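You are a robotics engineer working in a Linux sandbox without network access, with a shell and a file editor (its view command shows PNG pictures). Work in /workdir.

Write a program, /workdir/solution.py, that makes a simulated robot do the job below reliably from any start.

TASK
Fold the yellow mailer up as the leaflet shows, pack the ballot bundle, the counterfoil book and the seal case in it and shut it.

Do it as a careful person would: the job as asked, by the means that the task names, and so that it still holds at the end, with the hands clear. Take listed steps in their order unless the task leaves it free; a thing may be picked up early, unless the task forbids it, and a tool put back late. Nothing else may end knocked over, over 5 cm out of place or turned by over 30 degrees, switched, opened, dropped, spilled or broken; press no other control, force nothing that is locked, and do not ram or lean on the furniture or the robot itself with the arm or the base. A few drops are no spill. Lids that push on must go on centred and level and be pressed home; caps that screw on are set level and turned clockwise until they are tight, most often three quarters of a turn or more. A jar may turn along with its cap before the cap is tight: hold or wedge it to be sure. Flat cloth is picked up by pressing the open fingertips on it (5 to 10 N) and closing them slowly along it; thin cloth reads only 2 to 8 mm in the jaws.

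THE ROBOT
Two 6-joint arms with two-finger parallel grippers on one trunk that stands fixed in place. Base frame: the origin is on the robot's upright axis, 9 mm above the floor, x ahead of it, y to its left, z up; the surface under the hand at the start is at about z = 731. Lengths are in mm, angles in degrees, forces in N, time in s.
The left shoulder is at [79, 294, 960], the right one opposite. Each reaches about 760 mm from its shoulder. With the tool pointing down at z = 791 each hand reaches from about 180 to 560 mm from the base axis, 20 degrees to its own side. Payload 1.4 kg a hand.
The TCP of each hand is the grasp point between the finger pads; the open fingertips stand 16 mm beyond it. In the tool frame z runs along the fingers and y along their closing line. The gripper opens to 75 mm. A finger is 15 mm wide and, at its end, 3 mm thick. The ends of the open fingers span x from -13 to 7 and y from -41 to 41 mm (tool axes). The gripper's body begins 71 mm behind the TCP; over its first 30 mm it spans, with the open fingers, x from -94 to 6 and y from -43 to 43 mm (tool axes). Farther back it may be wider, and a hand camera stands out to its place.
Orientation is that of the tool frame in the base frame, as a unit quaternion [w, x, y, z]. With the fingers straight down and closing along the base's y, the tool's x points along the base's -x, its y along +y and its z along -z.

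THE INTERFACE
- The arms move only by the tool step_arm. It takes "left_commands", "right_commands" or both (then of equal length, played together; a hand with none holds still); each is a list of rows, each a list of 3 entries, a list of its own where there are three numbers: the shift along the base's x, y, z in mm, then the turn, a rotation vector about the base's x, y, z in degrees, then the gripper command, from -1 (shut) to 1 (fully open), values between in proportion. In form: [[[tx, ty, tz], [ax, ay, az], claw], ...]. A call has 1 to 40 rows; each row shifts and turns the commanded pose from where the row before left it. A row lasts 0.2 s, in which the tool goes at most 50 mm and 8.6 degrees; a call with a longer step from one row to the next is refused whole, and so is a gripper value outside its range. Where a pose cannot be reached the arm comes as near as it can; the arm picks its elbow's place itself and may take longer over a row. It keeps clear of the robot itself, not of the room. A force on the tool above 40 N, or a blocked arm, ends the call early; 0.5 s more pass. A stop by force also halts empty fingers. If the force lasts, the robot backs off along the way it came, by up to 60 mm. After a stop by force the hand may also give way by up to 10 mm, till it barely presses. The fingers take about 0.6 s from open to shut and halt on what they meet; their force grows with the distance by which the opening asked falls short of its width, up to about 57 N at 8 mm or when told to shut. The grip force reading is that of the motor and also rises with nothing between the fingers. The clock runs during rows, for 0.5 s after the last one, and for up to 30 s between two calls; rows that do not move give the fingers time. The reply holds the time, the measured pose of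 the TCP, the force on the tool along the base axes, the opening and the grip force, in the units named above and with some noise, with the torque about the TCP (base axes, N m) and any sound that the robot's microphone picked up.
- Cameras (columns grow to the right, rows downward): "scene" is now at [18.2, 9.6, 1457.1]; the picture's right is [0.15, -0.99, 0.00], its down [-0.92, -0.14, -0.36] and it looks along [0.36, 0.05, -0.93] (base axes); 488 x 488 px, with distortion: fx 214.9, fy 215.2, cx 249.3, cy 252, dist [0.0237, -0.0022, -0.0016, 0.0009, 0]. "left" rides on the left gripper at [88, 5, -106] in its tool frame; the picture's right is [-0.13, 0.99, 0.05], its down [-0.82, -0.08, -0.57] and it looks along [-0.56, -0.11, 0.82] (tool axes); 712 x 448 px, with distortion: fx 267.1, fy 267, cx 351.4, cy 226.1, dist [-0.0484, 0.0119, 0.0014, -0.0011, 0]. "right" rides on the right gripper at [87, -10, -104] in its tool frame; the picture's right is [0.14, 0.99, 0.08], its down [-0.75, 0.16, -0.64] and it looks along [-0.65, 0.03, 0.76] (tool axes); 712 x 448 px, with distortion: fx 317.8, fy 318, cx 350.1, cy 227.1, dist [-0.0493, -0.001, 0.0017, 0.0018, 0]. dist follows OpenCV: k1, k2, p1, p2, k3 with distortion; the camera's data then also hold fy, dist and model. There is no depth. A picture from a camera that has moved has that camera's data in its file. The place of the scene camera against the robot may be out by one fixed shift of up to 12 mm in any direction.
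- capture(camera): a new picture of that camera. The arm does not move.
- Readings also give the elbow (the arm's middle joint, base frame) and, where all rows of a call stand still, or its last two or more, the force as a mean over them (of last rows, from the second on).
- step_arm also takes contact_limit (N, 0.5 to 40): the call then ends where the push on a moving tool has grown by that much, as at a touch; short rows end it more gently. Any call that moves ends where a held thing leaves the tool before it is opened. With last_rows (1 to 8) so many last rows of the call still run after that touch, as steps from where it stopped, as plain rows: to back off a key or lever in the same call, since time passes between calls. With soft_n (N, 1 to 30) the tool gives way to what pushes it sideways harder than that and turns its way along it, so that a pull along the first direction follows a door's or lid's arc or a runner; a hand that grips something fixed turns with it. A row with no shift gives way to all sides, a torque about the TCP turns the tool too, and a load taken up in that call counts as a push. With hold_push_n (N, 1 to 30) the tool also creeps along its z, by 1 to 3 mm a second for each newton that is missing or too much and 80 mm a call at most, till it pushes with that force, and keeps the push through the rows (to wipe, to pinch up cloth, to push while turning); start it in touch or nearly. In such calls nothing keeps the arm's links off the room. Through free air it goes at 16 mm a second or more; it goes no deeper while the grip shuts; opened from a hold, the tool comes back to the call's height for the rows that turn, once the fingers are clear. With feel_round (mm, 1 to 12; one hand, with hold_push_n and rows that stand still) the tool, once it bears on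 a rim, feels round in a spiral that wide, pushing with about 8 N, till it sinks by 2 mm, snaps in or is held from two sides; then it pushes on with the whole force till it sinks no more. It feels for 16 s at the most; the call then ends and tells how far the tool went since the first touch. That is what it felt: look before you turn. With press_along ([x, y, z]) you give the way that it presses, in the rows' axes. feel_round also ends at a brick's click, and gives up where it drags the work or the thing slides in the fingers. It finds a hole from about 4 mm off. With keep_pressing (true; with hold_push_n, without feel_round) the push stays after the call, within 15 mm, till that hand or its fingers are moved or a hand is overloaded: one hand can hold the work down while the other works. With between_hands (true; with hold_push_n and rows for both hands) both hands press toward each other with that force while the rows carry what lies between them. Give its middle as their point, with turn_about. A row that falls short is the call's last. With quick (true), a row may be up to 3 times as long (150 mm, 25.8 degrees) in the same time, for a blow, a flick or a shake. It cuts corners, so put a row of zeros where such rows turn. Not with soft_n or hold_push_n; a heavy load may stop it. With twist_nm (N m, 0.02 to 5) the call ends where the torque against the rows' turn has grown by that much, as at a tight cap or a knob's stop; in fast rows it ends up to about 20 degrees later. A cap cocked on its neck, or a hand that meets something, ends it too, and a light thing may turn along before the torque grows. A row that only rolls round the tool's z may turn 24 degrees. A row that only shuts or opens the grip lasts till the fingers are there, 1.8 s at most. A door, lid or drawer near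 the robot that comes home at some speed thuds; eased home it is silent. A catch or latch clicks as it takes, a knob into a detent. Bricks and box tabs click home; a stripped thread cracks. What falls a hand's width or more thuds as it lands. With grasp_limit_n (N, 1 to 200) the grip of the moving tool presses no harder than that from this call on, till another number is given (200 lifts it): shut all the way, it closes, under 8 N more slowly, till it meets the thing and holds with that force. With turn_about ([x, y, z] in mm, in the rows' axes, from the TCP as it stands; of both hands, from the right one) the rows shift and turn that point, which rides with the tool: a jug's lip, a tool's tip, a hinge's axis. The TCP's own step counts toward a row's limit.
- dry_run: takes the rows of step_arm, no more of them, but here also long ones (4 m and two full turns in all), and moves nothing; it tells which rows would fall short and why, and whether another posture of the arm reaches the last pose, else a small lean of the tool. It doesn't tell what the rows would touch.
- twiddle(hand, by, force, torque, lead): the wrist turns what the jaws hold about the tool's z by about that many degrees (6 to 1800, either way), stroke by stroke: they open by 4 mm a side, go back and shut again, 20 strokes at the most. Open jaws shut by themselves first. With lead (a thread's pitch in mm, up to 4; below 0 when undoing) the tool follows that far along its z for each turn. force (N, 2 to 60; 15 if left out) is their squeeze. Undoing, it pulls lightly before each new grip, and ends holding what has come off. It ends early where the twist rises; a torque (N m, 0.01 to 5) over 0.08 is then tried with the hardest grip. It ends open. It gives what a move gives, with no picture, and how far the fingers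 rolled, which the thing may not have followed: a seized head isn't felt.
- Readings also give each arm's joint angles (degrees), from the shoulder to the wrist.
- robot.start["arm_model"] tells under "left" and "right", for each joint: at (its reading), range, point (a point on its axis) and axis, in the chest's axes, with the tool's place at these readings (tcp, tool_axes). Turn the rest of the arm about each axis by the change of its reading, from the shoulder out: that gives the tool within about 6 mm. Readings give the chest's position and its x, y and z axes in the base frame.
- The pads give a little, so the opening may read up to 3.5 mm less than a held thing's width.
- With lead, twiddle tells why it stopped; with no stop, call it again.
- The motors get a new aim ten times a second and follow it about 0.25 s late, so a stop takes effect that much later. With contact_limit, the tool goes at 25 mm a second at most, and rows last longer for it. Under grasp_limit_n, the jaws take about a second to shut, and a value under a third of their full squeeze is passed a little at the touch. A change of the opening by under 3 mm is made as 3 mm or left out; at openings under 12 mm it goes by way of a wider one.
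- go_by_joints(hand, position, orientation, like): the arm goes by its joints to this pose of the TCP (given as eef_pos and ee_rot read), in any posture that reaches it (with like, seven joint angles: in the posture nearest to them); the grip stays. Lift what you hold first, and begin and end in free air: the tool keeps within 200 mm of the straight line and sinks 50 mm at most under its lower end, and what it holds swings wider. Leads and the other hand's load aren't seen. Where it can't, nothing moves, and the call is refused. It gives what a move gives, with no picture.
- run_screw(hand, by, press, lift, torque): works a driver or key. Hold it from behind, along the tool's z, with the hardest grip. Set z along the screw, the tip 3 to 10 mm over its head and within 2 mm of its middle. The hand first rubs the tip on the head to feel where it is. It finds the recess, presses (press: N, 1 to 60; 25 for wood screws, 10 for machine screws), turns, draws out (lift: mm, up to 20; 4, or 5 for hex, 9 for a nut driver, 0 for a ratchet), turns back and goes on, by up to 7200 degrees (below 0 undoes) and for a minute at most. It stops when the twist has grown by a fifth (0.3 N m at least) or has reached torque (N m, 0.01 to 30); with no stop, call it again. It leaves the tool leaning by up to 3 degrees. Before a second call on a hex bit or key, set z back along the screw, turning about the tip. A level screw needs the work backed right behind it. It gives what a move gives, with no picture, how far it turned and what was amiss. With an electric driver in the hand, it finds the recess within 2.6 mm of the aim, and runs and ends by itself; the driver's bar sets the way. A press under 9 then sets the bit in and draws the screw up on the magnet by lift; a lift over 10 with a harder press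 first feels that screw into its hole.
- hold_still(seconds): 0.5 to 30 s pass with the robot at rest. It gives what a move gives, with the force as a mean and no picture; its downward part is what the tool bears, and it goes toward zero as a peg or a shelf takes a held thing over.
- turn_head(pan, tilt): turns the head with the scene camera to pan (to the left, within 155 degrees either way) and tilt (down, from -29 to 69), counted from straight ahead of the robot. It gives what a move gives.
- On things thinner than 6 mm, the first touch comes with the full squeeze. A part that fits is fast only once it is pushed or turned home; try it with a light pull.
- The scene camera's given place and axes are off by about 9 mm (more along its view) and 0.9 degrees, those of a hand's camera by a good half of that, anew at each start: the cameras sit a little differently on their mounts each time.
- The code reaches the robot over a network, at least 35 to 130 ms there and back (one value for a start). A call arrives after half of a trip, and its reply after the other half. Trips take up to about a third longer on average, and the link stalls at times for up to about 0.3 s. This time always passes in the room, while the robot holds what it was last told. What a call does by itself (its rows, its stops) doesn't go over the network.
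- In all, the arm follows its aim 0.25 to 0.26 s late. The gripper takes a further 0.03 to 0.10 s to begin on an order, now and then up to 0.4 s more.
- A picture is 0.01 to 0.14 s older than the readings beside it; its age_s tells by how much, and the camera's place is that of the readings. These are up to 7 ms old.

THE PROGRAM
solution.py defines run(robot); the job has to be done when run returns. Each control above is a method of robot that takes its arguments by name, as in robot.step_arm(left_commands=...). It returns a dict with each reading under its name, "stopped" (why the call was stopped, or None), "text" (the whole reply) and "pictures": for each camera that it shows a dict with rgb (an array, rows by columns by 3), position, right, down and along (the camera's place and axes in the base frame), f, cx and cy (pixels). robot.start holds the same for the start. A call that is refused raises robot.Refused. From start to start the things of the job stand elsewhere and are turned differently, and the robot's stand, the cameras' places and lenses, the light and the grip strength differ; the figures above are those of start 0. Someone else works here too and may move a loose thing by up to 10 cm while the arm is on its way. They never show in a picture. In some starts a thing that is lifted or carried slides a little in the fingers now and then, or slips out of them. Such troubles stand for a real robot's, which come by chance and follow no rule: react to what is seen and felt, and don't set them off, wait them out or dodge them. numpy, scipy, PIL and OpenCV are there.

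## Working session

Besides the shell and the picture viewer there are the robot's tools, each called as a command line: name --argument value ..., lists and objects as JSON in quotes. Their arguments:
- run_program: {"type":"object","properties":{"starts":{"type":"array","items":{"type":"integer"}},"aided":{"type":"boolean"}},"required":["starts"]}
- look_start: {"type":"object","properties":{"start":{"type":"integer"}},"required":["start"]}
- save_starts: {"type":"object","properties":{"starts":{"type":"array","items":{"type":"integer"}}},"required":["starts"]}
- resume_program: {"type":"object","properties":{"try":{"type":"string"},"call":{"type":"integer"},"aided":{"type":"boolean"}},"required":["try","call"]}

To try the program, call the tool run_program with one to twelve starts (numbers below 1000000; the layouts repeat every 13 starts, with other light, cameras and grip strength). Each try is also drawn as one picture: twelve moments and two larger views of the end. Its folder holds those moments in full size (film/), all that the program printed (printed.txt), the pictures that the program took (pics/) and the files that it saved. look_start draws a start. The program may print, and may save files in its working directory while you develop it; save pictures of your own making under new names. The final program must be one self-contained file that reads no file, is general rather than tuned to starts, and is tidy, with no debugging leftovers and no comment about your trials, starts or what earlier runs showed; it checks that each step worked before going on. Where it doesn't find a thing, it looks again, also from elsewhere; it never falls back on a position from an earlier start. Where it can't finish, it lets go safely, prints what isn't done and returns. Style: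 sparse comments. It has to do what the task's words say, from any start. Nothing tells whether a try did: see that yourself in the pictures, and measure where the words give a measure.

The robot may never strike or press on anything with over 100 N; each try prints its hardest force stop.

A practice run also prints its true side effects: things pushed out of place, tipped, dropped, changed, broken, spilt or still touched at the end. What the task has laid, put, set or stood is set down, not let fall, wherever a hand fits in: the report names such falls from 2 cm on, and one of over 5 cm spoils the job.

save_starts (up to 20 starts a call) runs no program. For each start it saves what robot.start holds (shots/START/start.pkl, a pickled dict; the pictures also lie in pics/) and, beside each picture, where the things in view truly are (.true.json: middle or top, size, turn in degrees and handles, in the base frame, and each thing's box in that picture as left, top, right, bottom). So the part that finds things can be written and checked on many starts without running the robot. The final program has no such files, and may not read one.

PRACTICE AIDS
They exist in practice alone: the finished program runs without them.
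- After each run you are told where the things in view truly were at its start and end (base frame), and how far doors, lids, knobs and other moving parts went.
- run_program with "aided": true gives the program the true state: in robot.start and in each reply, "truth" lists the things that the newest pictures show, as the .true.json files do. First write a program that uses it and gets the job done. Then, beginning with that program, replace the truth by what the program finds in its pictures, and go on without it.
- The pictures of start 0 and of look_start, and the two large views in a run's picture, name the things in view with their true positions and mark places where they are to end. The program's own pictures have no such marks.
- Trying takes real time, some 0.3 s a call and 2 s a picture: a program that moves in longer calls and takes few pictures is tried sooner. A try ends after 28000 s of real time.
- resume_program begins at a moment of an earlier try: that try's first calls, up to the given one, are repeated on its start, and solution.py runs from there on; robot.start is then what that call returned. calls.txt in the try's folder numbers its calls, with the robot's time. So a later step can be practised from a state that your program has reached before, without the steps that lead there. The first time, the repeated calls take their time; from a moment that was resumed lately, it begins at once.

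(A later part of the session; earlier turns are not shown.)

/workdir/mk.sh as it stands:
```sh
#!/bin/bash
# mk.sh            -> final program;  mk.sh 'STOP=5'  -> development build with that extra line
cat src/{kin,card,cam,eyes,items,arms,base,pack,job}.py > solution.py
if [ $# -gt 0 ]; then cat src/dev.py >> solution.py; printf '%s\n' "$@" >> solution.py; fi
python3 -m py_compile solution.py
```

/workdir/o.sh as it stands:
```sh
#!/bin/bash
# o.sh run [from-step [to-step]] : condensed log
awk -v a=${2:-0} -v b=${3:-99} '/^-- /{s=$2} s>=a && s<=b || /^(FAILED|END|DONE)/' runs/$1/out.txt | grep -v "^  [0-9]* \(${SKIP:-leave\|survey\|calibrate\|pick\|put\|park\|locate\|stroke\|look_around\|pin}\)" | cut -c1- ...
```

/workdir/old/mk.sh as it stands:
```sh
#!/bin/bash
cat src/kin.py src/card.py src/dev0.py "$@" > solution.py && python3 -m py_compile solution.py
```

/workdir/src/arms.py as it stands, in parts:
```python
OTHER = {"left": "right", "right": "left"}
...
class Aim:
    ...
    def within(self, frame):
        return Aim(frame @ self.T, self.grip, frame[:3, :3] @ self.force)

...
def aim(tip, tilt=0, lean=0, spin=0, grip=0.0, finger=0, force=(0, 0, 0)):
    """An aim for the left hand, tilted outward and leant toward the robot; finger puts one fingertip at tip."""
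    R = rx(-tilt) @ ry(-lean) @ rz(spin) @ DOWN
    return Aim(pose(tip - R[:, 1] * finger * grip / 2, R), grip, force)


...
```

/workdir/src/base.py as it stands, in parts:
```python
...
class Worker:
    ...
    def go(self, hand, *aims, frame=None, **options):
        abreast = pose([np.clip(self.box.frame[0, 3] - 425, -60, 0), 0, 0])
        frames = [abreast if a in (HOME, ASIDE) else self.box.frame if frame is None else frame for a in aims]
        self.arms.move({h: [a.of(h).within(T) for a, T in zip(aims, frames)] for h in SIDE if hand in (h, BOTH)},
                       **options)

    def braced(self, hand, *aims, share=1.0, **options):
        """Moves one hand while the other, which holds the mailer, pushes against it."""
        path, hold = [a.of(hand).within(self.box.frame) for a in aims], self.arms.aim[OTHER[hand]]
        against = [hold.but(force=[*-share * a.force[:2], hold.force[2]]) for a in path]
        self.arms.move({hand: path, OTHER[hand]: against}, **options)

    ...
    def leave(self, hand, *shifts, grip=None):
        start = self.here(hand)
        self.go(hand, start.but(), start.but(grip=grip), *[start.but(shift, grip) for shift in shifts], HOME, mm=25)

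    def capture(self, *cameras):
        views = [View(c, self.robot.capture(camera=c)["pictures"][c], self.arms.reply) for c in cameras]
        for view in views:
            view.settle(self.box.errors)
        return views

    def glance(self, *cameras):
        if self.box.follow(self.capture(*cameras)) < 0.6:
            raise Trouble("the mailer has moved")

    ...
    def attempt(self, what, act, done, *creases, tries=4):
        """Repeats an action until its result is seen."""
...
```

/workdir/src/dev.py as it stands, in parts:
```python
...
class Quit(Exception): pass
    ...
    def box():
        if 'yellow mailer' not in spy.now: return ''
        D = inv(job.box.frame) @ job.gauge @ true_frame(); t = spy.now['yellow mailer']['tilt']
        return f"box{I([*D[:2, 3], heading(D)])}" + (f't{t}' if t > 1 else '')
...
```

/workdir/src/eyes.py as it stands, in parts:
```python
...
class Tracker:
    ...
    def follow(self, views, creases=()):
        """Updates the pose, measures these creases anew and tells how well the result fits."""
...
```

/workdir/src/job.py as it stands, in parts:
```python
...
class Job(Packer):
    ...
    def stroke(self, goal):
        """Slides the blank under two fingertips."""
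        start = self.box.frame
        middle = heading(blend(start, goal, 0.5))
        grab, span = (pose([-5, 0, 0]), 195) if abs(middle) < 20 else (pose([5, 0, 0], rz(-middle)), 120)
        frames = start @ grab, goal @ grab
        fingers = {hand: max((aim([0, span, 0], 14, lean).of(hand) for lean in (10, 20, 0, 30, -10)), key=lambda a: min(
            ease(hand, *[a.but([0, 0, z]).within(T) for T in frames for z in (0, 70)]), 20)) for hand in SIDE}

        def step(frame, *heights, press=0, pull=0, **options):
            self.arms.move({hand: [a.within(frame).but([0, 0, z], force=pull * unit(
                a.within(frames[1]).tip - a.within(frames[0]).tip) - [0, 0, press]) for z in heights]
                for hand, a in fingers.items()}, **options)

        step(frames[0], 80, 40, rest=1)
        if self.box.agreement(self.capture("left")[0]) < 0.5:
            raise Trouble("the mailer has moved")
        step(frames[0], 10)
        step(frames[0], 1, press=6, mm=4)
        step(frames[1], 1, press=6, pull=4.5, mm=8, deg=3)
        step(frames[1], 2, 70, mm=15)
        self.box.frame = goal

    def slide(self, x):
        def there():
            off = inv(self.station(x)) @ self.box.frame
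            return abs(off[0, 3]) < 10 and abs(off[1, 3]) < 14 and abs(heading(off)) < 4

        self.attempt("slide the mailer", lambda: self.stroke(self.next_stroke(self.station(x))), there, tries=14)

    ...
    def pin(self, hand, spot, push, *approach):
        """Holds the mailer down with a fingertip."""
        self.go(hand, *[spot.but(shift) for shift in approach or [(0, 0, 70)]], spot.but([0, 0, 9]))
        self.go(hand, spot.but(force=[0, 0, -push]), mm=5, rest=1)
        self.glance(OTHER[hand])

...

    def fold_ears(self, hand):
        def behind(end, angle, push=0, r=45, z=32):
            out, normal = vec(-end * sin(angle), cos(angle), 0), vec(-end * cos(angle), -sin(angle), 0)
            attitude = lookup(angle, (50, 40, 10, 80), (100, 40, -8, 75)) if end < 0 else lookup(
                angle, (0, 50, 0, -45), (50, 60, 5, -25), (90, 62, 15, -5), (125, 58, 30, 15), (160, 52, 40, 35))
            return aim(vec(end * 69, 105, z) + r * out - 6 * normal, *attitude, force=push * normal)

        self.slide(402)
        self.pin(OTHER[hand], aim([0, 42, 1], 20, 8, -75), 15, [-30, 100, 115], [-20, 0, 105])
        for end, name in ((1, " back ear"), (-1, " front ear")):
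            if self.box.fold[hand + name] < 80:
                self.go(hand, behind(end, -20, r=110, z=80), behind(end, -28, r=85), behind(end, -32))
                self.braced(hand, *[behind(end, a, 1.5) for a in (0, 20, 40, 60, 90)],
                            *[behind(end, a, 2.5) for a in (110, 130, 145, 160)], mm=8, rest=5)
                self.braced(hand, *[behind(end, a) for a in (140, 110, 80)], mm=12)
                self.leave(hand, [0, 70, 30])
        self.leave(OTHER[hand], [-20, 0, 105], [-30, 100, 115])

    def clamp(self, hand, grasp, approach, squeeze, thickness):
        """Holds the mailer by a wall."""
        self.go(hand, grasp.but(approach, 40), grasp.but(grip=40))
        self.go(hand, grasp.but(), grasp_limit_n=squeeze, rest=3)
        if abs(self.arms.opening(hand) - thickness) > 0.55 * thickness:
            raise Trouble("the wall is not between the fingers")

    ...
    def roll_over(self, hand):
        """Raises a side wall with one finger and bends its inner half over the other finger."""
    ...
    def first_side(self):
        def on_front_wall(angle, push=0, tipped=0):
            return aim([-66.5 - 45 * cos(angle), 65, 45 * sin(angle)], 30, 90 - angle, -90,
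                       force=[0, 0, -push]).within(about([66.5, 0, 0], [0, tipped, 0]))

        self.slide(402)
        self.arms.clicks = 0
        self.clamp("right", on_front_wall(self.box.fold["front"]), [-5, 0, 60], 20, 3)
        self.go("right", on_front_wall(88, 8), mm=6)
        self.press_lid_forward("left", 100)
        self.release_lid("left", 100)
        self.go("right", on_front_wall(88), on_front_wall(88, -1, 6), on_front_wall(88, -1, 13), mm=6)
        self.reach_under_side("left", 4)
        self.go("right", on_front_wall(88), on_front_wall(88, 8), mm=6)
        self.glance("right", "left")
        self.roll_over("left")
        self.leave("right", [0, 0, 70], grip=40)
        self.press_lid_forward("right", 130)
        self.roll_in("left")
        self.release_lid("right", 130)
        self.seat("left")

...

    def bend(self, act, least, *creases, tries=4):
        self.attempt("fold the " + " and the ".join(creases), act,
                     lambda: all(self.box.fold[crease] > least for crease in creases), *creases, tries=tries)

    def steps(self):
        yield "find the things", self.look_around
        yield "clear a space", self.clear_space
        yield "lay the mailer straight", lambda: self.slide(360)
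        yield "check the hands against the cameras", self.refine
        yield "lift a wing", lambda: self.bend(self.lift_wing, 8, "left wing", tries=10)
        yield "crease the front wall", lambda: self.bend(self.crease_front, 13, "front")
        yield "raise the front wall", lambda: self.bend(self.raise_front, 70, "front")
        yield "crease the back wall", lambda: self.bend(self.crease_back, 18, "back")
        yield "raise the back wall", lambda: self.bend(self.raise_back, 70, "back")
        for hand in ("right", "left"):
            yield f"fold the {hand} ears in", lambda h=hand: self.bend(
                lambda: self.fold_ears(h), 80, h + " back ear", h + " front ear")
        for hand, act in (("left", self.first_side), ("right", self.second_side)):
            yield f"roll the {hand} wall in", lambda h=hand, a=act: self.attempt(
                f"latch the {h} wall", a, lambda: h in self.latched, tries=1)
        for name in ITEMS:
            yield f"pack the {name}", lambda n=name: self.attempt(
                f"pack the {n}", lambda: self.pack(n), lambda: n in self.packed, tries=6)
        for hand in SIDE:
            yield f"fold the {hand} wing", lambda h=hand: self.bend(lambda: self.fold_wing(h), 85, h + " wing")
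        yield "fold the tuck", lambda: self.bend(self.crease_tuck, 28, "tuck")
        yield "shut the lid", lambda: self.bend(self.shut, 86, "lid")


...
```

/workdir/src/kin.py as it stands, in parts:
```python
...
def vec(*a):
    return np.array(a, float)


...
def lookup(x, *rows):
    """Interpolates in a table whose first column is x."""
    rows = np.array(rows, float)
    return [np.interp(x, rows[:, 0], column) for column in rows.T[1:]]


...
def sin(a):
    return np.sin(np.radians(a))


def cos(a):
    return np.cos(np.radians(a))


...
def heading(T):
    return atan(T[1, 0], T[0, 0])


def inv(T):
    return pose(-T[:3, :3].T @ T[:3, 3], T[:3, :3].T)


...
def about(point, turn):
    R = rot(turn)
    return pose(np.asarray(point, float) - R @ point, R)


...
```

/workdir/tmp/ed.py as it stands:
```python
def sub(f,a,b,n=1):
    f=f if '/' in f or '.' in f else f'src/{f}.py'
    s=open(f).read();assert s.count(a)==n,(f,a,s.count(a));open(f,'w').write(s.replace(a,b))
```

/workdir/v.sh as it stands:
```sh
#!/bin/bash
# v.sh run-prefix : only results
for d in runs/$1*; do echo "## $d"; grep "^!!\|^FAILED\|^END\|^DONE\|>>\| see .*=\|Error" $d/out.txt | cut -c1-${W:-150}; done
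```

```bash
cd /workdir; ./o.sh 072_start0 4 | grep -v "see 0.9. [^=]*$"
```

```text
-- 4 lift a wing
  83 lift_wing l[210 162 10]e[-1 -3 0]F[1 0 1]g20 box[-1 -1 0] 
  84 lift_wing l[210 161 -5]e[-3 -2 6]F[0 0 3]g20 box[-1 -1 0] 
  86 lift_wing l[210 151 1]e[-5 -6 1]F[-5 7 2]g21 box[-1 -1 0] 
  87 lift_wing l[210 124 54]e[-5 -3 -1]F[-5 6 2]g21 box[-1 -1 0] lw=53
 * 93 see 0.98 [365 0 -1] box[0 0 0] lw=23/nan
== 4 call 94 t=132
-- 5 crease the front wall
  99 reach_under_lid l[216 180 13]e[-6 0 -4]F[0 0 0]g0 box[0 -1 0] 
  100 reach_under_lid l[216 106 3]e[1 8 -1]F[3 4 1]g0 box[0 -1 0] lw=42
  101 crease_front l[30 106 266]e[0 3 -2]F[2 0 -1]g0 box[-38 -1 0]t65 f=64 b=9 lid=4 lw=29
  102 crease_front l[216 190 55]e[2 -2 3]F[1 0 -1]g0 box[0 -1 0]t10 f=10 b=-1 lid=0 lw=24
 * 107 see 0.99 [366 -1 -2] box[0 0 0] f=20/20
== 5 call 108 t=167
-- 6 raise the front wall
  126 raise_front l[-132 31 28]e[-4 -2 -1]F[1 0 1]g37 box[-1 -1 1] 
  127 raise_front l[-118 32 19]e[-5 0 -4]F[1 -1 1]g37 box[-1 -1 1] 
  128 raise_front l[-21 31 52]e[-14 -5 -3]F[-9 3 13]g27 r[74 31 1]e[-5 1 -3]F[1 0 13]g0 box[0 -1 0] f=116
  132 raise_front l[-3 30 30]e[-13 -6 -7]F[-7 0 16]g20 r[74 31 1]e[-5 1 -4]F[3 1 14]g0 box[1 -1 0] f=160 lfe=-72 rfe=-72
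  133 raise_front l[-82 33 61]e[-2 -3 0]F[2 -1 0]g36 r[74 31 1]e[-4 3 -4]F[0 1 14]g0 box[1 -1 0] f=84 lfe=-34 rfe=-34
 * 139 see 0.98 [421 11 -1] box[0 0 1] f=82/84
== 6 call 140 t=218
-- 7 crease the back wall
  158 reach_under_lid l[216 180 13]e[-5 -2 -3]F[-2 0 2]g0 box[-1 -1 0] 
  159 reach_under_lid l[216 106 3]e[-1 5 -1]F[2 1 -1]g0 box[-1 -1 0] lw=45
  160 crease_back l[72 106 150]e[4 4 -1]F[4 3 -1]g0 r[15 6 1]e[-6 4 1]F[-3 2 20]g0 box[-1 -1 0] b=81 lid=6
  161 crease_back l[207 106 51]e[-1 1 0]F[-4 0 1]g0 r[15 6 1]e[-7 3 1]F[-1 2 18]g0 box[-1 -1 0] b=31 lid=0 lw=24
 * 167 see 0.98 [363 1 0] box[0 1 0] b=30/nan
== 7 call 168 t=267
-- 8 raise the back wall
  173 raise_back l[254 65 69]e[-3 -3 0]F[-3 0 1]g0 box[0 1 0] 
  174 raise_back l[-4 65 97]e[0 0 -5]F[0 0 3]g0 box[0 1 0] b=129 lid=6
  178 raise_back l[14 50 25]e[-10 -9 8]F[3 0 20]g0 box[0 1 0] b=150 lid=2 lbe=-31 rbe=-31
  179 raise_back l[104 65 93]e[-4 0 -1]F[-1 0 2]g0 box[0 1 0] b=84 lbe=-14 rbe=-14
  181 raise_back l[110 200 100]e[0 1 1]F[0 0 -1]g0 box[0 1 0] 
 * 185 see 0.99 [363 1 -1] box[-1 1 0] b=85/nan
== 8 call 186 t=305
-- 9 fold the right ears in
  202 fold_ears r[98 140 32]e[0 0 1]F[3 1 0]g0 box[-2 2 1] rbe=-10
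  203 fold_ears r[48 65 32]e[6 -1 0]F[0 1 2]g0 l[-2 43 1]e[-10 -1 0]F[0 1 20]g0 box[-2 2 1] b=72 rbe=160
  204 fold_ears r[26 119 32]e[4 -1 2]F[-2 0 2]g0 l[-2 43 1]e[-8 1 0]F[-2 1 21]g0 box[-2 2 1] rbe=85
  206 fold_ears r[-98 140 32]e[0 3 -4]F[0 1 -1]g0 box[-2 2 1] rfe=-40
  207 fold_ears r[-48 65 32]e[-16 -1 0]F[1 1 -1]g0 l[-2 43 1]e[-6 1 1]F[-3 0 21]g0 box[-2 2 1] rfe=-35
  209 fold_ears r[-26 119 32]e[0 0 -1]F[2 1 -1]g0 l[-2 43 1]e[-7 1 0]F[-2 1 21]g0 box[-2 2 1] 
 * 215 see 0.99 [410 3 -1] box[0 0 1] rfe=-36/-35 rbe=85/85
  221 fold_ears r[-98 140 32]e[1 1 -3]F[0 2 2]g0 box[-2 1 0] rfe=-40
  222 fold_ears r[-48 65 32]e[-16 -2 0]F[2 1 -1]g0 l[-2 43 1]e[-5 0 1]F[-3 1 20]g0 box[-2 1 0] rfe=-35
  224 fold_ears r[-26 119 32]e[0 0 1]F[2 0 -2]g0 l[-2 43 1]e[-6 0 0]F[-1 0 18]g0 box[-2 1 0] 
 * 230 see 0.98 [410 2 -1] box[0 0 1] rfe=-35/-35 rbe=85/85
  236 fold_ears r[-98 140 32]e[2 0 -2]F[-1 1 1]g0 box[-2 2 0] rfe=-39
  237 fold_ears r[-48 65 32]e[-15 -2 0]F[2 0 -1]g0 l[-2 43 1]e[-6 1 0]F[-4 2 21]g0 box[-2 2 0] rfe=-35
  239 fold_ears r[-26 119 32]e[1 -1 0]F[2 0 -1]g0 l[-2 43 1]e[-7 1 0]F[-2 2 20]g0 box[-2 2 0] 
 * 245 see 0.99 [410 3 -1] box[0 0 1] rfe=-35/-35 rbe=84/85
  251 fold_ears r[-98 140 32]e[2 1 -3]F[1 1 0]g0 box[-2 1 0] rfe=-38
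  252 fold_ears r[-48 65 32]e[-17 -1 1]F[2 0 -1]g0 l[-2 43 1]e[-4 0 1]F[-3 2 18]g0 box[-2 1 0] rfe=-35
  254 fold_ears r[-26 119 32]e[-1 0 1]F[2 0 -1]g0 l[-2 43 1]e[-5 -1 0]F[-2 0 20]g0 box[-2 1 0] 
 * 260 see 0.98 [410 2 -1] box[0 0 1] rfe=-36/-35 rbe=85/85
FAILED 9 fold the right ears in could not fold the right back ear and the right front ear
END f=83 b=72 lfe=-34 lbe=-14 lw=23 rfe=-35 rbe=85 wall 484
```

```bash
cd /workdir && ./v.sh 072_start1; ./o.sh 072_start12 11
```

```text
## runs/072_start10
 * 172 see 0.98 [367 4 -2] box[0 0 0] lw=23/nan
 * 186 see 0.98 [369 5 -3] box[0 0 0] f=19/20
 * 229 see 0.98 [408 0 0] box[-1 -1 0] f=80/82
 * 255 see 0.97 [364 0 0] box[1 0 0] b=30/nan
 * 273 see 0.97 [364 0 0] box[1 0 0] b=84/nan
 * 303 see 0.98 [427 3 8] box[1 0 0] rfe=13/11 rbe=83/83
 * 341 see 0.93 [404 -1 0] box[0 1 0] rfe=67/83 rbe=83/83
 * 346 see 0.87 [409 0 -1] box[-5 0 1] f=77/68 rfe=68/83
 * 356 see 0.94 [404 -1 0] box[0 0 0] lfe=-3/-7 rfe=87/88 rbe=83/83
 * 362 see 0.90 [406 1 0] box[-3 -2 -1] f=73/68 lfe=-3/-7
 * 375 see 0.95 [404 -1 0] box[0 1 0] lfe=81/82 lbe=79/79
 * 393 see 0.97 [404 0 0] box[-1 1 0] lfe=88/88 lbe=84/84
 * 407 see 0.35 [402 -12 -2] box[4 2 -1] f=71/88 b=66/77 lo=-0/7
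!! latch the left wall: the mailer has moved
FAILED 11 roll the left wall in could not latch the left wall
END f=83 b=76 lfe=88 lbe=84 lw=24 rfe=88 rbe=83 wall 823
## runs/072_start12
 * 150 see 0.98 [361 21 2] box[0 -1 0] lw=27/nan
 * 164 see 0.98 [363 21 1] box[-1 0 0] f=18/19
 * 196 see 0.95 [421 41 2] box[-1 -1 0] f=82/85 lfe=-0/-34
 * 208 see 0.95 [362 21 1] box[-1 -1 0] lfe=-0/-34
 * 213 see 0.95 [362 22 1] box[-1 -2 0] lfe=-0/-34
 * 223 see 0.94 [362 21 1] box[1 0 0] b=30/nan lfe=-0/-34
 * 234 see 0.94 [362 2 0] box[0 -1 0] lfe=-1/-34
 * 238 see 0.91 [363 3 0] box[-1 -2 0] lfe=-1/-34
 * 251 see 0.95 [362 2 0] box[0 0 0] b=85/nan lfe=-1/-34
 * 262 see 0.92 [415 0 0] box[0 0 0] lfe=-1/-34
 * 274 see 0.96 [397 0 0] box[0 0 -1] lfe=-1/-34
 * 279 see 0.93 [397 -1 1] box[0 1 -1] lfe=-1/-34
 * 292 see 0.96 [398 1 1] box[0 0 0] lfe=-1/-34 rfe=96/90 rbe=78/79
 * 297 see 0.95 [399 0 1] box[-1 1 0] lfe=-1/-34
 * 306 see 0.97 [398 1 1] box[0 0 0] lfe=-1/-34 rfe=95/90 rbe=83/83
 * 312 see 0.94 [397 3 1] box[1 -2 0] lfe=-1/-34 rfe=96/90
 * 325 see 0.97 [400 0 0] box[-1 0 -1] lfe=75/85 lbe=75/76 rfe=96/90
 * 330 see 0.98 [400 2 0] box[-1 -2 -1] f=76/69 lfe=75/85 rfe=96/90
 * 343 see 0.98 [400 0 0] box[0 0 -1] lfe=89/90 lbe=81/81
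 * 357 see 0.47 [398 -6 -2] box[2 -1 -1] f=72/88 lo=0/7
!! latch the left wall: the mailer has moved
FAILED 11 roll the left wall in could not latch the left wall
END f=86 b=75 lfe=89 lbe=81 lw=28 rfe=90 rbe=83 wall 698
-- 11 roll the left wall in
  345 clamp r[-82 65 42]e[0 3 -3]F[0 0 1]g40 box[0 0 -1] 
  346 clamp r[-82 65 42]e[2 2 -3]F[0 1 1]g3 box[8 -14 -10] f=72
  347 first_side r[-68 65 45]e[0 5 -5]F[-1 1 4]g3 box[5 -7 -4] f=88
  348 press_lid_forward l[120 65 85]e[-1 1 0]F[-2 0 1]g0 box[4 -6 -4] b=72
  349 press_lid_forward l[67 65 100]e[5 3 3]F[4 3 -1]g0 box[2 -4 -2]t4 f=92 b=92
  350 release_lid l[112 65 89]e[-2 0 -1]F[-2 -1 2]g0 box[2 -4 -2] f=88 b=85
  351 release_lid l[-49 250 123]e[3 1 0]F[3 0 0]g0 box[2 -4 -2] 
  352 first_side r[-55 65 74]e[2 0 0]F[-3 0 0]g2 box[6 1 -2]t15 b=76
  353 reach_under_side l[-25 280 4]e[-3 -2 -2]F[-1 1 2]g0 box[6 1 -2]t15 
  354 reach_under_side l[-25 235 4]e[4 5 -1]F[1 2 -1]g0 box[6 -4 -3]t14 
  355 first_side r[-68 65 45]e[-3 6 -5]F[2 -1 6]g3 box[0 -7 -3] lo=7 lt=4 li=3
 * 357 see 0.47 [398 -6 -2] box[2 -1 -1] f=72/88 lo=0/7
!! latch the left wall: the mailer has moved
  358 let_go l[-30 243 3]e[1 0 3]F[-1 0 0]g15 box[2 -1 -1] lo=9
  359 let_go r[-67 67 40]e[-5 4 -4]F[-1 0 0]g17 box[-2 -10 -2]t6 lo=5
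  360 let_go l[-40 284 33]e[2 0 0]F[1 0 -1]g15 box[-3 -11 -1] lo=0 lt=1
  361 let_go r[-72 95 81]e[1 -2 1]F[-1 0 -1]g17 box[-3 -11 -1] 
  362 let_go l[-38 313 130]e[3 1 2]F[0 -2 0]g15 box[-3 -11 -1] 
  363 let_go r[-70 123 130]e[2 -2 1]F[2 0 -1]g17 box[-3 -11 -1] 
 * 367 see 0.94 [395 -17 -2] box[0 0 0]
FAILED 11 roll the left wall in could not latch the left wall
END f=86 b=75 lfe=89 lbe=81 lw=28 rfe=90 rbe=83 wall 698
```

```bash
cd /workdir && SKIP='leave\|survey\|stroke' ./o.sh 072_start10 9 10 | head -40; grep -c stroke runs/072_start10/out.txt; ./o.sh 072_start10 2 2
```

```text
-- 9 fold the right ears in
 * 284 see 0.98 [410 -2 0] box[1 0 0]
  285 pin l[0 42 10]e[-3 6 -6]F[-2 1 2]g0 box[1 0 0] b=81
  288 pin l[0 42 1]e[-6 8 1]F[-2 1 20]g0 box[1 0 0] 
 * 289 see 0.96 [412 -3 0] box[0 1 0]
  290 fold_ears r[98 140 32]e[2 3 0]F[5 0 0]g0 box[0 1 0] 
  291 fold_ears r[48 65 32]e[6 1 4]F[0 1 1]g0 l[-1 43 1]e[-7 6 1]F[1 1 18]g0 box[0 1 0] b=73 rbe=156
  292 fold_ears r[26 119 32]e[-1 1 -1]F[-2 -1 0]g0 l[-1 43 1]e[-6 6 1]F[-2 0 19]g0 box[0 1 0] rbe=84
  294 fold_ears r[-98 140 32]e[0 -1 -2]F[-2 1 1]g0 box[0 1 0] 
  295 fold_ears r[-48 65 32]e[-23 4 1]F[1 4 1]g0 l[-1 43 1]e[0 9 1]F[-2 2 20]g0 box[11 7 5] f=96 b=76 rfe=25
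  297 fold_ears r[-26 119 32]e[-6 0 1]F[1 1 0]g0 l[-1 43 1]e[1 8 1]F[0 2 20]g0 box[16 6 7] rfe=13
 * 303 see 0.98 [427 3 8] box[1 0 0] rfe=13/11 rbe=83/83
 * 314 see 0.98 [414 -4 -1] box[1 1 -1]
 * 326 see 0.97 [403 -1 0] box[0 1 0]
  327 pin l[0 42 10]e[-4 -1 -2]F[0 0 0]g0 box[0 1 0] 
  330 pin l[0 42 1]e[-7 3 1]F[-1 0 20]g0 box[0 1 0] 
 * 331 see 0.96 [406 -1 0] box[-2 1 0]
  332 fold_ears r[-98 140 32]e[-3 -2 0]F[0 0 1]g0 box[-2 1 0] 
  333 fold_ears r[-48 65 32]e[-11 -1 2]F[2 1 0]g0 l[-3 43 1]e[-7 3 1]F[-4 2 21]g0 box[-2 1 0] f=68 rfe=156
  335 fold_ears r[-26 119 32]e[-1 0 3]F[2 0 -2]g0 l[-3 43 1]e[-7 4 0]F[-1 1 21]g0 box[-2 1 0] rfe=84
 * 341 see 0.93 [404 -1 0] box[0 1 0] rfe=67/83 rbe=83/83
  342 pin l[0 42 10]e[-4 3 -2]F[-1 1 1]g0 box[0 1 0] 
  345 pin l[0 42 1]e[-6 6 1]F[0 1 22]g0 box[0 1 0] 
 * 346 see 0.87 [409 0 -1] box[-5 0 1] f=77/68 rfe=68/83
  347 fold_ears r[-98 140 32]e[-3 -2 -1]F[0 1 1]g0 box[-5 0 1] 
  348 fold_ears r[-48 65 32]e[-12 -1 2]F[2 1 -1]g0 l[-6 42 1]e[-5 5 1]F[-3 2 20]g0 box[-5 0 1] rfe=156
  350 fold_ears r[-26 119 32]e[0 -1 3]F[2 1 -2]g0 l[-6 42 1]e[-6 5 1]F[0 1 20]g0 box[-5 0 1] rfe=88
 * 356 see 0.94 [404 -1 0] box[0 0 0] lfe=-3/-7 rfe=87/88 rbe=83/83
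== 9 call 357 t=602
-- 10 fold the left ears in
  358 pin r[0 42 10]e[2 1 -4]F[0 1 1]g0 box[0 0 0] 
  361 pin r[0 42 1]e[-1 5 1]F[-1 0 20]g0 box[0 0 0] 
 * 362 see 0.90 [406 1 0] box[-3 -2 -1] f=73/68 lfe=-3/-7
  363 fold_ears l[98 140 32]e[2 3 -2]F[3 2 -1]g0 box[-3 -2 -1] lbe=-11
  364 fold_ears l[48 65 32]e[8 1 6]F[0 1 1]g0 r[-2 44 1]e[-3 4 0]F[0 2 20]g0 box[-3 -1 -1] b=62 lbe=149
  365 fold_ears l[26 119 32]e[1 1 1]F[-1 1 1]g0 r[-2 44 1]e[-1 5 0]F[0 1 20]g0 box[-3 -1 -1] lbe=79
  367 fold_ears l[-98 140 32]e[-2 0 -2]F[-2 0 1]g0 box[-3 -1 -1] lfe=-4
  368 fold_ears l[-48 65 32]e[-8 0 0]F[1 1 0]g0 r[-2 44 1]e[1 5 1]F[-3 1 20]g0 box[-3 -1 -1] lfe=153
  369 fold_ears l[-26 119 32]e[1 -1 1]F[2 1 -2]g0 r[-2 44 1]e[-1 4 0]F[0 1 21]g0 box[-3 -1 -1] lfe=85
 * 375 see 0.95 [404 -1 0] box[0 1 0] lfe=81/82 lbe=79/79
70
-- 2 lay the mailer straight
 * 61 see 0.99 [496 46 -133] box[0 -1 0]
 * 72 see 0.98 [485 68 -111] box[0 -1 0]
 * 83 see 0.15 [445 61 -75] box[1 26 -19]
 * 83 see 0.98 [471 67 -93] box[0 -1 0]
 * 94 see 0.20 [438 55 -66] box[4 16 -13]
 * 94 see 0.97 [455 57 -79] box[-1 -1 0]
 * 105 see 0.16 [412 41 -39] box[17 22 -20]
 * 105 see 0.98 [440 48 -59] box[0 -1 -1]
 * 116 see 0.43 [415 35 -38] box[6 5 -4]
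 * 116 see 0.98 [424 35 -41] box[-1 -1 0]
 * 127 see 0.28 [350 0 0] box[33 18 -14]
 * 127 see 0.98 [384 17 -14] box[-1 1 0]
 * 138 see 0.98 [368 4 -2] box[-2 1 0]
== 2 call 139 t=208
FAILED 11 roll the left wall in could not latch the left wall
END f=83 b=76 lfe=88 lbe=84 lw=24 rfe=88 rbe=83 wall 823
```

```bash
cd /workdir && grep "^== 8" runs/072_start10/out.txt; grep -A12 "\* 72 see" runs/072_start10/out.txt | grep " 1\]e" | cut -c1-150;  python3 - <<'E'
exec(open('tmp/ed.py').read())
sub('job','''            return aim([-66.5 - 45 * cos(angle), 65, 45 * sin(angle)], 30, 90 - angle, -90,
                       force=[0, 0, -push]).within(about([66.5, 0, 0], [0, tipped, 0]))''','''            step = aim([-66.5, 65, 45], 30, 0, -90, force=[0, 0, -push])
            return step.within(about([66.5, 0, 0], [0, tipped, 0]) @ about([-66.5, 0, 0], [0, angle - 90, 0]))''')
E
./mk.sh 'STOP=10' "SPLIT=('fold_ears',)" ONCE=1
```

```text
== 8 call 274 t=447
  76 stroke l[-115 -5 1]e[0 -3 1]F[-1 -1 11]g0 r[125 -5 1]e[5 3 1]F[2 2 9]g0 box[0 -1 0] 
  78 stroke l[-61 -118 1]e[-1 1 2]F[-2 5 6]g0 r[124 -34 1]e[1 -4 1]F[1 5 6]g0 box[6 -14 18] 
  87 stroke l[-112 25 1]e[-1 -6 1]F[0 -1 9]g0 r[122 25 1]e[2 4 1]F[0 0 8]g0 box[0 -1 0] 
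  89 stroke l[-93 -84 1]e[1 1 2]F[0 5 6]g0 r[134 6 1]e[6 -2 1]F[-1 5 7]g0 box[11 -16 14] 
```

resume_program --try "072_start10" --call 274 --aided true

```text
start 10: the program ran to its end; ended at 522 s after 52 calls; force stops 0; side effects: none; picture: runs/073_start10/film.png
truly, at the start (base frame, mm): yellow mailer middle [423.0, 74.0, 742.0], turned 138.0 degrees; ballot bundle middle [580.0, 318.0, 749.0], turned 157.0 degrees; yellow mailer inside top [420.0, 71.0, 744.0], turned 138.0 degrees; counterfoil book middle [425.0, -389.0, 749.0], turned -175.0 degrees; seal case middle [436.0, 374.0, 749.0], turned 131.0 degrees; yellow mailer lid middle [285.0, -77.0, 742.0], turned to -0.0 degrees (shut 90.0, open 0.0); yellow mailer right lid wing middle [193.0, 6.0, 742.0], turned to 0.0 degrees (shut 90.0, open 0.0); yellow mailer back wall middle [353.0, -2.0, 742.0], turned to -0.0 degrees (shut 90.0, open 0.0); yellow mailer right back ear middle [254.0, 90.0, 742.0], turned to 0.0 degrees (shut 90.0, open 0.0); yellow mailer tuck flap middle [220.0, -150.0, 742.0], turned to -0.0 degrees (shut 90.0, open 0.0); yellow mailer left lid wing middle [377.0, -161.0, 742.0], turned to 0.0 degrees (shut 90.0, open 0.0); yellow mailer left back ear middle [455.0, -92.0, 742.0], turned to 0.0 degrees (shut 90.0, open 0.0); yellow mailer right outer wall middle [315.0, 172.0, 742.0], turned to -0.0 degrees (shut 90.0, open 0.0); yellow mailer right wall top middle [286.0, 198.0, 742.0], turned to 0.0 degrees (shut 90.0, open 0.0); yellow mailer right inner wall middle [256.0, 225.0, 742.0], turned to 0.0 degrees (shut 90.0, open 0.0); yellow mailer left outer wall middle [530.0, -23.0, 742.0], turned to -0.0 degrees (shut 90.0, open 0.0)
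truly, at the end (base frame, mm): yellow mailer middle [419.0, 3.0, 742.0], turned -80.0 degrees; ballot bundle middle [617.0, 362.0, 749.0], turned -172.0 degrees; yellow mailer inside top [423.0, 4.0, 744.0], turned -80.0 degrees; counterfoil book middle [425.0, -389.0, 749.0], turned -175.0 degrees; seal case middle [502.0, 402.0, 749.0], turned -167.0 degrees; yellow mailer left inner wall middle [379.0, 224.0, 743.0], turned to 0.1 degrees (shut 90.0, open 0.0); yellow mailer right front ear middle [376.0, -141.0, 778.0], turned to 6.6 degrees (shut 90.0, open 0.0); yellow mailer left wall top middle [386.0, 185.0, 743.0], turned to -0.1 degrees (shut 90.0, open 0.0); yellow mailer left front ear middle [321.0, 123.0, 777.0], turned to -7.3 degrees (shut 90.0, open 0.0); yellow mailer left lid wing middle [490.0, 141.0, 878.0], turned to 17.9 degrees (shut 90.0, open 0.0); yellow mailer right inner wall middle [458.0, -217.0, 743.0], turned to 0.1 degrees (shut 90.0, open 0.0); yellow mailer left outer wall middle [393.0, 146.0, 743.0], turned to 0.5 degrees (shut 90.0, open 0.0); yellow mailer right wall top middle [451.0, -179.0, 742.0], turned to 1.2 degrees (shut 90.0, open 0.0); yellow mailer left back ear middle [477.0, 150.0, 774.0], turned to -14.7 degrees (shut 90.0, open 0.0); yellow mailer right outer wall middle [444.0, -139.0, 742.0], turned to 0.0 degrees (shut 90.0, open 0.0); yellow mailer right back ear middle [484.0, -96.0, 784.0], turned to 81.5 degrees (shut 90.0, open 0.0)
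truly, parts that move: yellow mailer lid turns from 90 (shut) to 0 (open) degrees: -0 at the start, -0 to 6.3 on the way, 0.1 at the end; yellow mailer right lid wing turns from 90 (shut) to 0 (open) degrees: 0 at the start, 0 to 0.1 on the way, -0 at the end; yellow mailer back wall turns from 90 (shut) to 0 (open) degrees: -0 at the start, -0.9 to 149.8 on the way, 74.9 at the end; yellow mailer right back ear turns from 90 (shut) to 0 (open) degrees: 0 at the start, -30.9 to 153.2 on the way, 81.5 at the end; yellow mailer tuck flap turns from 90 (shut) to 0 (open) degrees: -0 at the start, -0.3 to -0 on the way, -0.2 at the end; yellow mailer left lid wing turns from 90 (shut) to 0 (open) degrees: 0 at the start, 0 to 51.3 on the way, 17.9 at the end; yellow mailer left back ear turns from 90 (shut) to 0 (open) degrees: 0 at the start, -30.9 to 0 on the way, -14.7 at the end; yellow mailer right outer wall turns from 90 (shut) to 0 (open) degrees: -0 at the start, -2.1 to 2.1 on the way, 0 at the end
```

```bash
cd /workdir; ./o.sh 073_start10 9 | sed 's/ l\[[^g]*g0//'
```

```text
-- 9 fold the right ears in
 * 284 see 0.98 [410 -2 1] box[1 0 0]
 * 289 see 0.96 [411 -3 1] box[0 1 0]
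  290 fold_ears r[112 206 80]e[2 0 1]F[-5 -1 0]g0 box[0 1 0] 
  291 fold_ears r[114 177 32]e[2 0 -2]F[1 0 1]g0 box[0 1 0] 
  292 fold_ears r[98 140 32]e[2 2 -3]F[4 0 0]g0 box[0 1 0] 
  293 fold_ears r[75 150 32]e[-8 -2 0]F[3 0 0]g0 box[0 1 0] rbe=13
  294 fold_ears r[59 149 32]e[-2 -2 0]F[2 0 -1]g0 box[0 1 0] b=86 rbe=23
  295 fold_ears r[45 143 32]e[0 -3 0]F[3 2 -1]g0 box[0 1 0] rbe=40
  296 fold_ears r[33 133 32]e[-1 -2 0]F[2 2 -2]g0 box[0 1 0] rbe=59
  297 fold_ears r[24 111 32]e[-2 -2 1]F[1 2 -2]g0 box[0 1 0] rbe=88
  298 fold_ears r[25 95 32]e[0 -5 5]F[0 1 0]g0 box[0 1 0] b=79 rbe=109
  299 fold_ears r[31 81 32]e[1 -4 2]F[-1 1 2]g0 box[0 1 0] b=76 rbe=126
  300 fold_ears r[38 72 32]e[4 -1 3]F[-1 1 1]g0 box[0 1 0] b=73 rbe=139
  301 fold_ears r[48 65 32]e[4 1 4]F[-1 1 1]g0 box[0 1 0] rbe=153
  302 fold_ears r[35 74 32]e[1 1 3]F[-1 0 0]g0 box[0 1 0] rbe=130
  303 fold_ears r[25 95 32]e[1 -1 1]F[0 0 -2]g0 box[0 1 0] rbe=107
  304 fold_ears r[26 119 32]e[0 -1 -2]F[-2 -1 1]g0 box[0 1 0] rbe=82
  306 fold_ears r[-112 206 80]e[-3 -3 -1]F[1 1 1]g0 box[0 1 0] 
  307 fold_ears r[-114 177 32]e[-6 -2 0]F[-1 0 0]g0 box[0 1 0] 
  308 fold_ears r[-98 140 32]e[-2 1 2]F[-1 2 1]g0 box[0 1 0] 
  309 fold_ears r[-75 150 32]e[5 -1 2]F[-2 -1 1]g0 box[0 1 0] f=82 rfe=8
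  310 fold_ears r[-59 149 32]e[2 -1 1]F[-1 -1 0]g0 box[0 1 0] f=93 rfe=15
  311 fold_ears r[-45 143 32]e[-9 -1 -2]F[-5 3 1]g0 box[0 1 0] f=96 rfe=20
  312 fold_ears r[-33 133 32]e[-16 0 -5]F[-5 4 1]g0 box[4 2 2] 
  313 fold_ears r[-24 111 32]e[-19 5 -4]F[-7 5 4]g0 box[9 4 5] f=101
  314 fold_ears r[-25 95 32]e[-17 4 -2]F[-2 6 1]g0 box[15 7 7] 
  315 fold_ears r[-31 81 32]e[-16 7 0]F[-1 7 0]g0 box[15 7 7] 
  316 fold_ears r[-38 72 32]e[-19 3 0]F[0 3 2]g0 box[15 7 7] 
  317 fold_ears r[-48 65 32]e[-18 4 0]F[1 4 0]g0 box[15 7 7] f=96
  318 fold_ears r[-35 74 32]e[-18 -1 -1]F[-2 1 1]g0 box[17 7 9] f=100
  319 fold_ears r[-25 95 32]e[-17 -3 -1]F[-6 0 3]g0 box[19 6 9] 
  320 fold_ears r[-26 119 32]e[-3 -3 3]F[2 0 -1]g0 box[19 6 9] f=95 rfe=11
 * 326 see 0.77 [425 4 9] box[5 -2 1] rfe=14/7 rbe=81/82
FAILED 9 fold the right ears in could not fold the right back ear and the right front ear
END f=82 b=75 lfe=-7 lbe=-15 lw=18 rfe=7 rbe=82 wall 82
```

```bash
cd /workdir && python3 - <<'E'
exec(open('tmp/ed.py').read())
s=open('src/job.py').read()
a=s.index('    def fold_ears(self, hand):');b=s.index('    def clamp(')
s=s[:a]+'''    def fold_ears(self, hand):
        def behind(end, angle, push=0, r=48, up=0):
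            out, normal = vec(-end * sin(angle), cos(angle), 0), vec(-end * cos(angle), -sin(angle), 0)
            z, *attitude = lookup(angle, (20, 13, 35, 25, 80), (100, 16, 40, -8, 75)) if end < 0 else lookup(
                angle, (0, 20, 50, 0, -45), (50, 22, 60, 5, -25), (90, 22, 62, 15, -5), (125, 22, 58, 30, 15),
                (160, 24, 52, 40, 35))
            return aim(vec(end * 69, 105, z + up) + r * out - 6 * normal, *attitude, force=push * normal)

        self.slide(402)
        self.pin(OTHER[hand], aim([0, 42, 1], 20, 8, -75), 15, [-35, 100, 115], [-25, 0, 105])
        for end, name in ((1, hand + " back ear"), (-1, hand + " front ear")):
            start = min(self.box.fold[name], 0) - 20
            if self.box.fold[name] < 80:
                self.go(hand, behind(end, -20, r=110, up=60), behind(end, start + 4, r=85, up=12), behind(end, start))
                self.braced(hand, *[behind(end, a, 1.5) for a in (-15, 0, 20, 40, 60, 90)],
                            *[behind(end, a, 2.5) for a in (110, 130, 150, 168)], mm=8, rest=5)
                self.braced(hand, *[behind(end, a) for a in (140, 110, 80)], mm=12)
                self.leave(hand, [0, 70, 40])
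        self.leave(OTHER[hand], [-25, 0, 105], [-35, 100, 115])

'''+s[b:]
open('src/job.py','w').write(s)
sub('job','''    def bend(self, act, least, *creases, tries=4):
        self.attempt("fold the " + " and the ".join(creases), act,
                     lambda: all(self.box.fold[crease] > least for crease in creases), *creases, tries=tries)''','''    def bend(self, act, least, *creases, also=(), tries=4):
        self.attempt("fold the " + " and the ".join(creases), act,
                     lambda: all(self.box.fold[crease] > least for crease in creases), *creases, *also, tries=tries)''')
sub('job','''lambda: self.fold_ears(h), 80, h + " back ear", h + " front ear")''','''lambda: self.fold_ears(h), 77, h + " back ear", h + " front ear", also=("front", "back"))''')
sub('job','''self.bend(self.raise_front, 70, "front")''','''self.bend(self.raise_front, 70, "front", also=("left front ear", "right front ear"))''')
sub('job','''        self.glance("right", "left")
        self.roll_over("left")''','''        self.box.fold.update({"front": 88.0, "left outer": 7.0, "left top": 4.0, "left inner": 3.0})
        self.glance("right", "left", creases=["back"])
        self.roll_over("left")''')
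sub('base','''    def glance(self, *cameras):
        if self.box.follow(self.capture(*cameras)) < 0.6:''','''    def glance(self, *cameras, creases=()):
        if self.box.follow(self.capture(*cameras), creases) < 0.6:''')
sub('job','press=6, pull=4.5, mm=8','press=7, pull=3.3 + min(abs(heading(inv(start) @ goal)) / 10, 2), mm=8')
sub('job','step(frames[0], 1, press=6, mm=4)','step(frames[0], 1, press=7, mm=4)')
sub('job','there, tries=14','there, tries=20')
E
./mk.sh && python3 fake.py 'check(0,["fold_ears","first_side"],card=True)'; python3 tmp/v2.py 072_start10 341
```

```text
0 fold_earsr/fold_ears:14 {'r plate/right wing': 4, 'hands': 14, 'r cam/front': 2}
0 fold_earsl/fold_ears:14 {'hands': 14, 'l cam/front': 2}
0 first_side/press_lid_forward:2 {'l finger/lid': -1, 'l finger/left wing': -1, 'l plate/left wing': -1, 'l tip/lid': -1, 'l motor/left wing': 4, 'r plate/right wing': -1, 'r finger/right wing': -1, 'r finger/lid': -1, 'r tip/lid': -1, 'r motor/right wing': 2}
0 first_side/release_lid:1 {'l tip/lid': -1, 'l finger/lid': -1, 'l finger/left wing': -1, 'l plate/left wing': -1, 'r tip/lid': -1, 'r finger/lid': -1, 'r finger/right wing': -1, 'r plate/right wing': -1, 'r motor/right wing': 1}
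0 first_side/roll_over:9 {'l finger/left wing': -1}
0 first_side/roll_in:1 {'l finger/left wing': 0}
0 first_side/seat:10 {'l finger/left wing': -1, 'l plate/left wing': 0}
341 0.93 0.4s f=81/68 rfe=67/83 rbe=83/83
```

View /workdir/tmp/a.png

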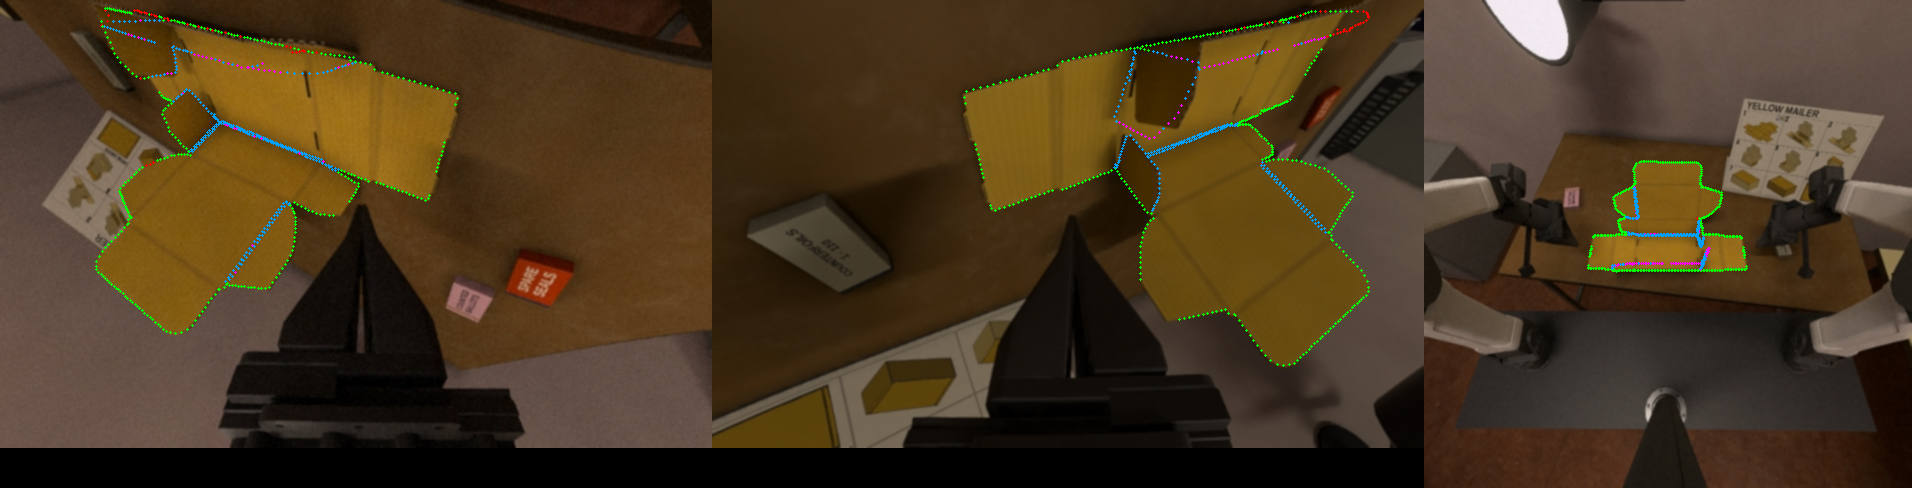

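```bash
cd /workdir && python3 - <<'E'
exec(open('tmp/ed.py').read())
sub('job','''(90, 22, 62, 15, -5), (125, 22, 58, 30, 15),
                (160, 24, 52, 40, 35))''','''(90, 24, 62, 15, -5), (125, 28, 58, 30, 15),
                (160, 32, 53, 38, 35))''')
sub('job','def behind(end, angle, push=0, r=48, up=0)','def behind(end, angle, push=0, r=45, up=0)')
sub('job','(100, 16, 40, -8, 75)','(100, 18, 43, -8, 75)')
sub('job','aim([0, 42, 1], 20, 8, -75), 15','aim([0, 46, 1], 20, 8, -75), 15')
sub('base','- 425, -60, 0','- 440, -65, 0')
E
./mk.sh && python3 fake.py 'check(0,["fold_ears"],card=True);check(0)'; ./mk.sh 'STOP=13'
```

```text
0 fold_earsr/fold_ears:14 {'r plate/right wing': 3, 'r plate/right inner': 4, 'r plate/right top': 5}
0 fold_earsr/fold_ears:16 {'r plate/right inner': 4}
0 fold_earsl/fold_ears:14 {'l plate/left inner': 4, 'l plate/left top': 5}
0 fold_earsl/fold_ears:16 {'l plate/left inner': 4}
```

resume_program --try "072_start10" --call 274 --aided true

```text
start 10: the program ran to its end; ended at 669 s after 110 calls; force stops 0; side effects: returns is still touched; picture: runs/074_start10/film.png
truly, at the start (base frame, mm): yellow mailer middle [423.0, 74.0, 742.0], turned 138.0 degrees; ballot bundle middle [580.0, 318.0, 749.0], turned 157.0 degrees; yellow mailer inside top [420.0, 71.0, 744.0], turned 138.0 degrees; counterfoil book middle [425.0, -389.0, 749.0], turned -175.0 degrees; seal case middle [436.0, 374.0, 749.0], turned 131.0 degrees; yellow mailer lid middle [285.0, -77.0, 742.0], turned to -0.0 degrees (shut 90.0, open 0.0); yellow mailer right lid wing middle [193.0, 6.0, 742.0], turned to 0.0 degrees (shut 90.0, open 0.0); yellow mailer back wall middle [353.0, -2.0, 742.0], turned to -0.0 degrees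 (shut 90.0, open 0.0); yellow mailer right back ear middle [254.0, 90.0, 742.0], turned to 0.0 degrees (shut 90.0, open 0.0); yellow mailer tuck flap middle [220.0, -150.0, 742.0], turned to -0.0 degrees (shut 90.0, open 0.0); yellow mailer left lid wing middle [377.0, -161.0, 742.0], turned to 0.0 degrees (shut 90.0, open 0.0); yellow mailer left back ear middle [455.0, -92.0, 742.0], turned to 0.0 degrees (shut 90.0, open 0.0); yellow mailer right outer wall middle [315.0, 172.0, 742.0], turned to -0.0 degrees (shut 90.0, open 0.0); yellow mailer right wall top middle [286.0, 198.0, 742.0], turned to 0.0 degrees (shut 90.0, open 0.0); yellow mailer right inner wall middle [256.0, 225.0, 742.0], turned to 0.0 degrees (shut 90.0, open 0.0); yellow mailer left outer wall middle [530.0, -23.0, 742.0], turned to -0.0 degrees (shut 90.0, open 0.0)
truly, at the end (base frame, mm): yellow mailer middle [191.0, 252.0, 782.0], turned -90.0 degrees; ballot bundle middle [617.0, 362.0, 749.0], turned -172.0 degrees; counterfoil book middle [425.0, -389.0, 749.0], turned -175.0 degrees; seal case middle [502.0, 402.0, 749.0], turned -167.0 degrees; yellow mailer front wall middle [192.0, 255.0, 861.0], turned to 82.7 degrees (shut 90.0, open 0.0); yellow mailer lid middle [350.0, 252.0, 767.0], turned to -1.0 degrees (shut 90.0, open 0.0); yellow mailer right front ear middle [209.0, 149.0, 840.0], turned to 89.6 degrees (shut 90.0, open 0.0); yellow mailer left inner wall middle [260.0, 375.0, 811.0], turned to 67.9 degrees (shut 90.0, open 0.0); yellow mailer back wall middle [254.0, 250.0, 734.0], turned to 84.0 degrees (shut 90.0, open 0.0); yellow mailer tuck flap middle [442.0, 254.0, 799.0], turned to 0.8 degrees (shut 90.0, open 0.0); yellow mailer right back ear middle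 [243.0, 146.0, 767.0], turned to 89.5 degrees (shut 90.0, open 0.0); yellow mailer left lid wing middle [347.0, 375.0, 771.0], turned to 19.7 degrees (shut 90.0, open 0.0); yellow mailer left back ear middle [242.0, 360.0, 757.0], turned to 82.6 degrees (shut 90.0, open 0.0); yellow mailer left outer wall middle [216.0, 384.0, 789.0], turned to 51.1 degrees (shut 90.0, open 0.0); yellow mailer right lid wing middle [351.0, 128.0, 773.0], turned to 0.4 degrees (shut 90.0, open 0.0); yellow mailer right outer wall middle [192.0, 107.0, 788.0], turned to 0.4 degrees (shut 90.0, open 0.0)
truly, parts that move: yellow mailer lid turns from 90 (shut) to 0 (open) degrees: -0 at the start, -1 to 4.6 on the way, -1 at the end; yellow mailer right lid wing turns from 90 (shut) to 0 (open) degrees: 0 at the start, 0 to 5.2 on the way, 0.4 at the end; yellow mailer back wall turns from 90 (shut) to 0 (open) degrees: -0 at the start, -0 to 92 on the way, 84 at the end; yellow mailer right back ear turns from 90 (shut) to 0 (open) degrees: 0 at the start, -14.8 to 169.8 on the way, 89.5 at the end; yellow mailer tuck flap turns from 90 (shut) to 0 (open) degrees: -0 at the start, -0.2 to 0.8 on the way, 0.8 at the end; yellow mailer left lid wing turns from 90 (shut) to 0 (open) degrees: 0 at the start, 0 to 27.6 on the way, 19.7 at the end; yellow mailer left back ear turns from 90 (shut) to 0 (open) degrees: 0 at the start, -14.8 to 155.4 on the way, 82.6 at the end; yellow mailer right outer wall turns from 90 (shut) to 0 (open) degrees: -0 at the start, -0 to 1.1 on the way, 0.4 at the end
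```

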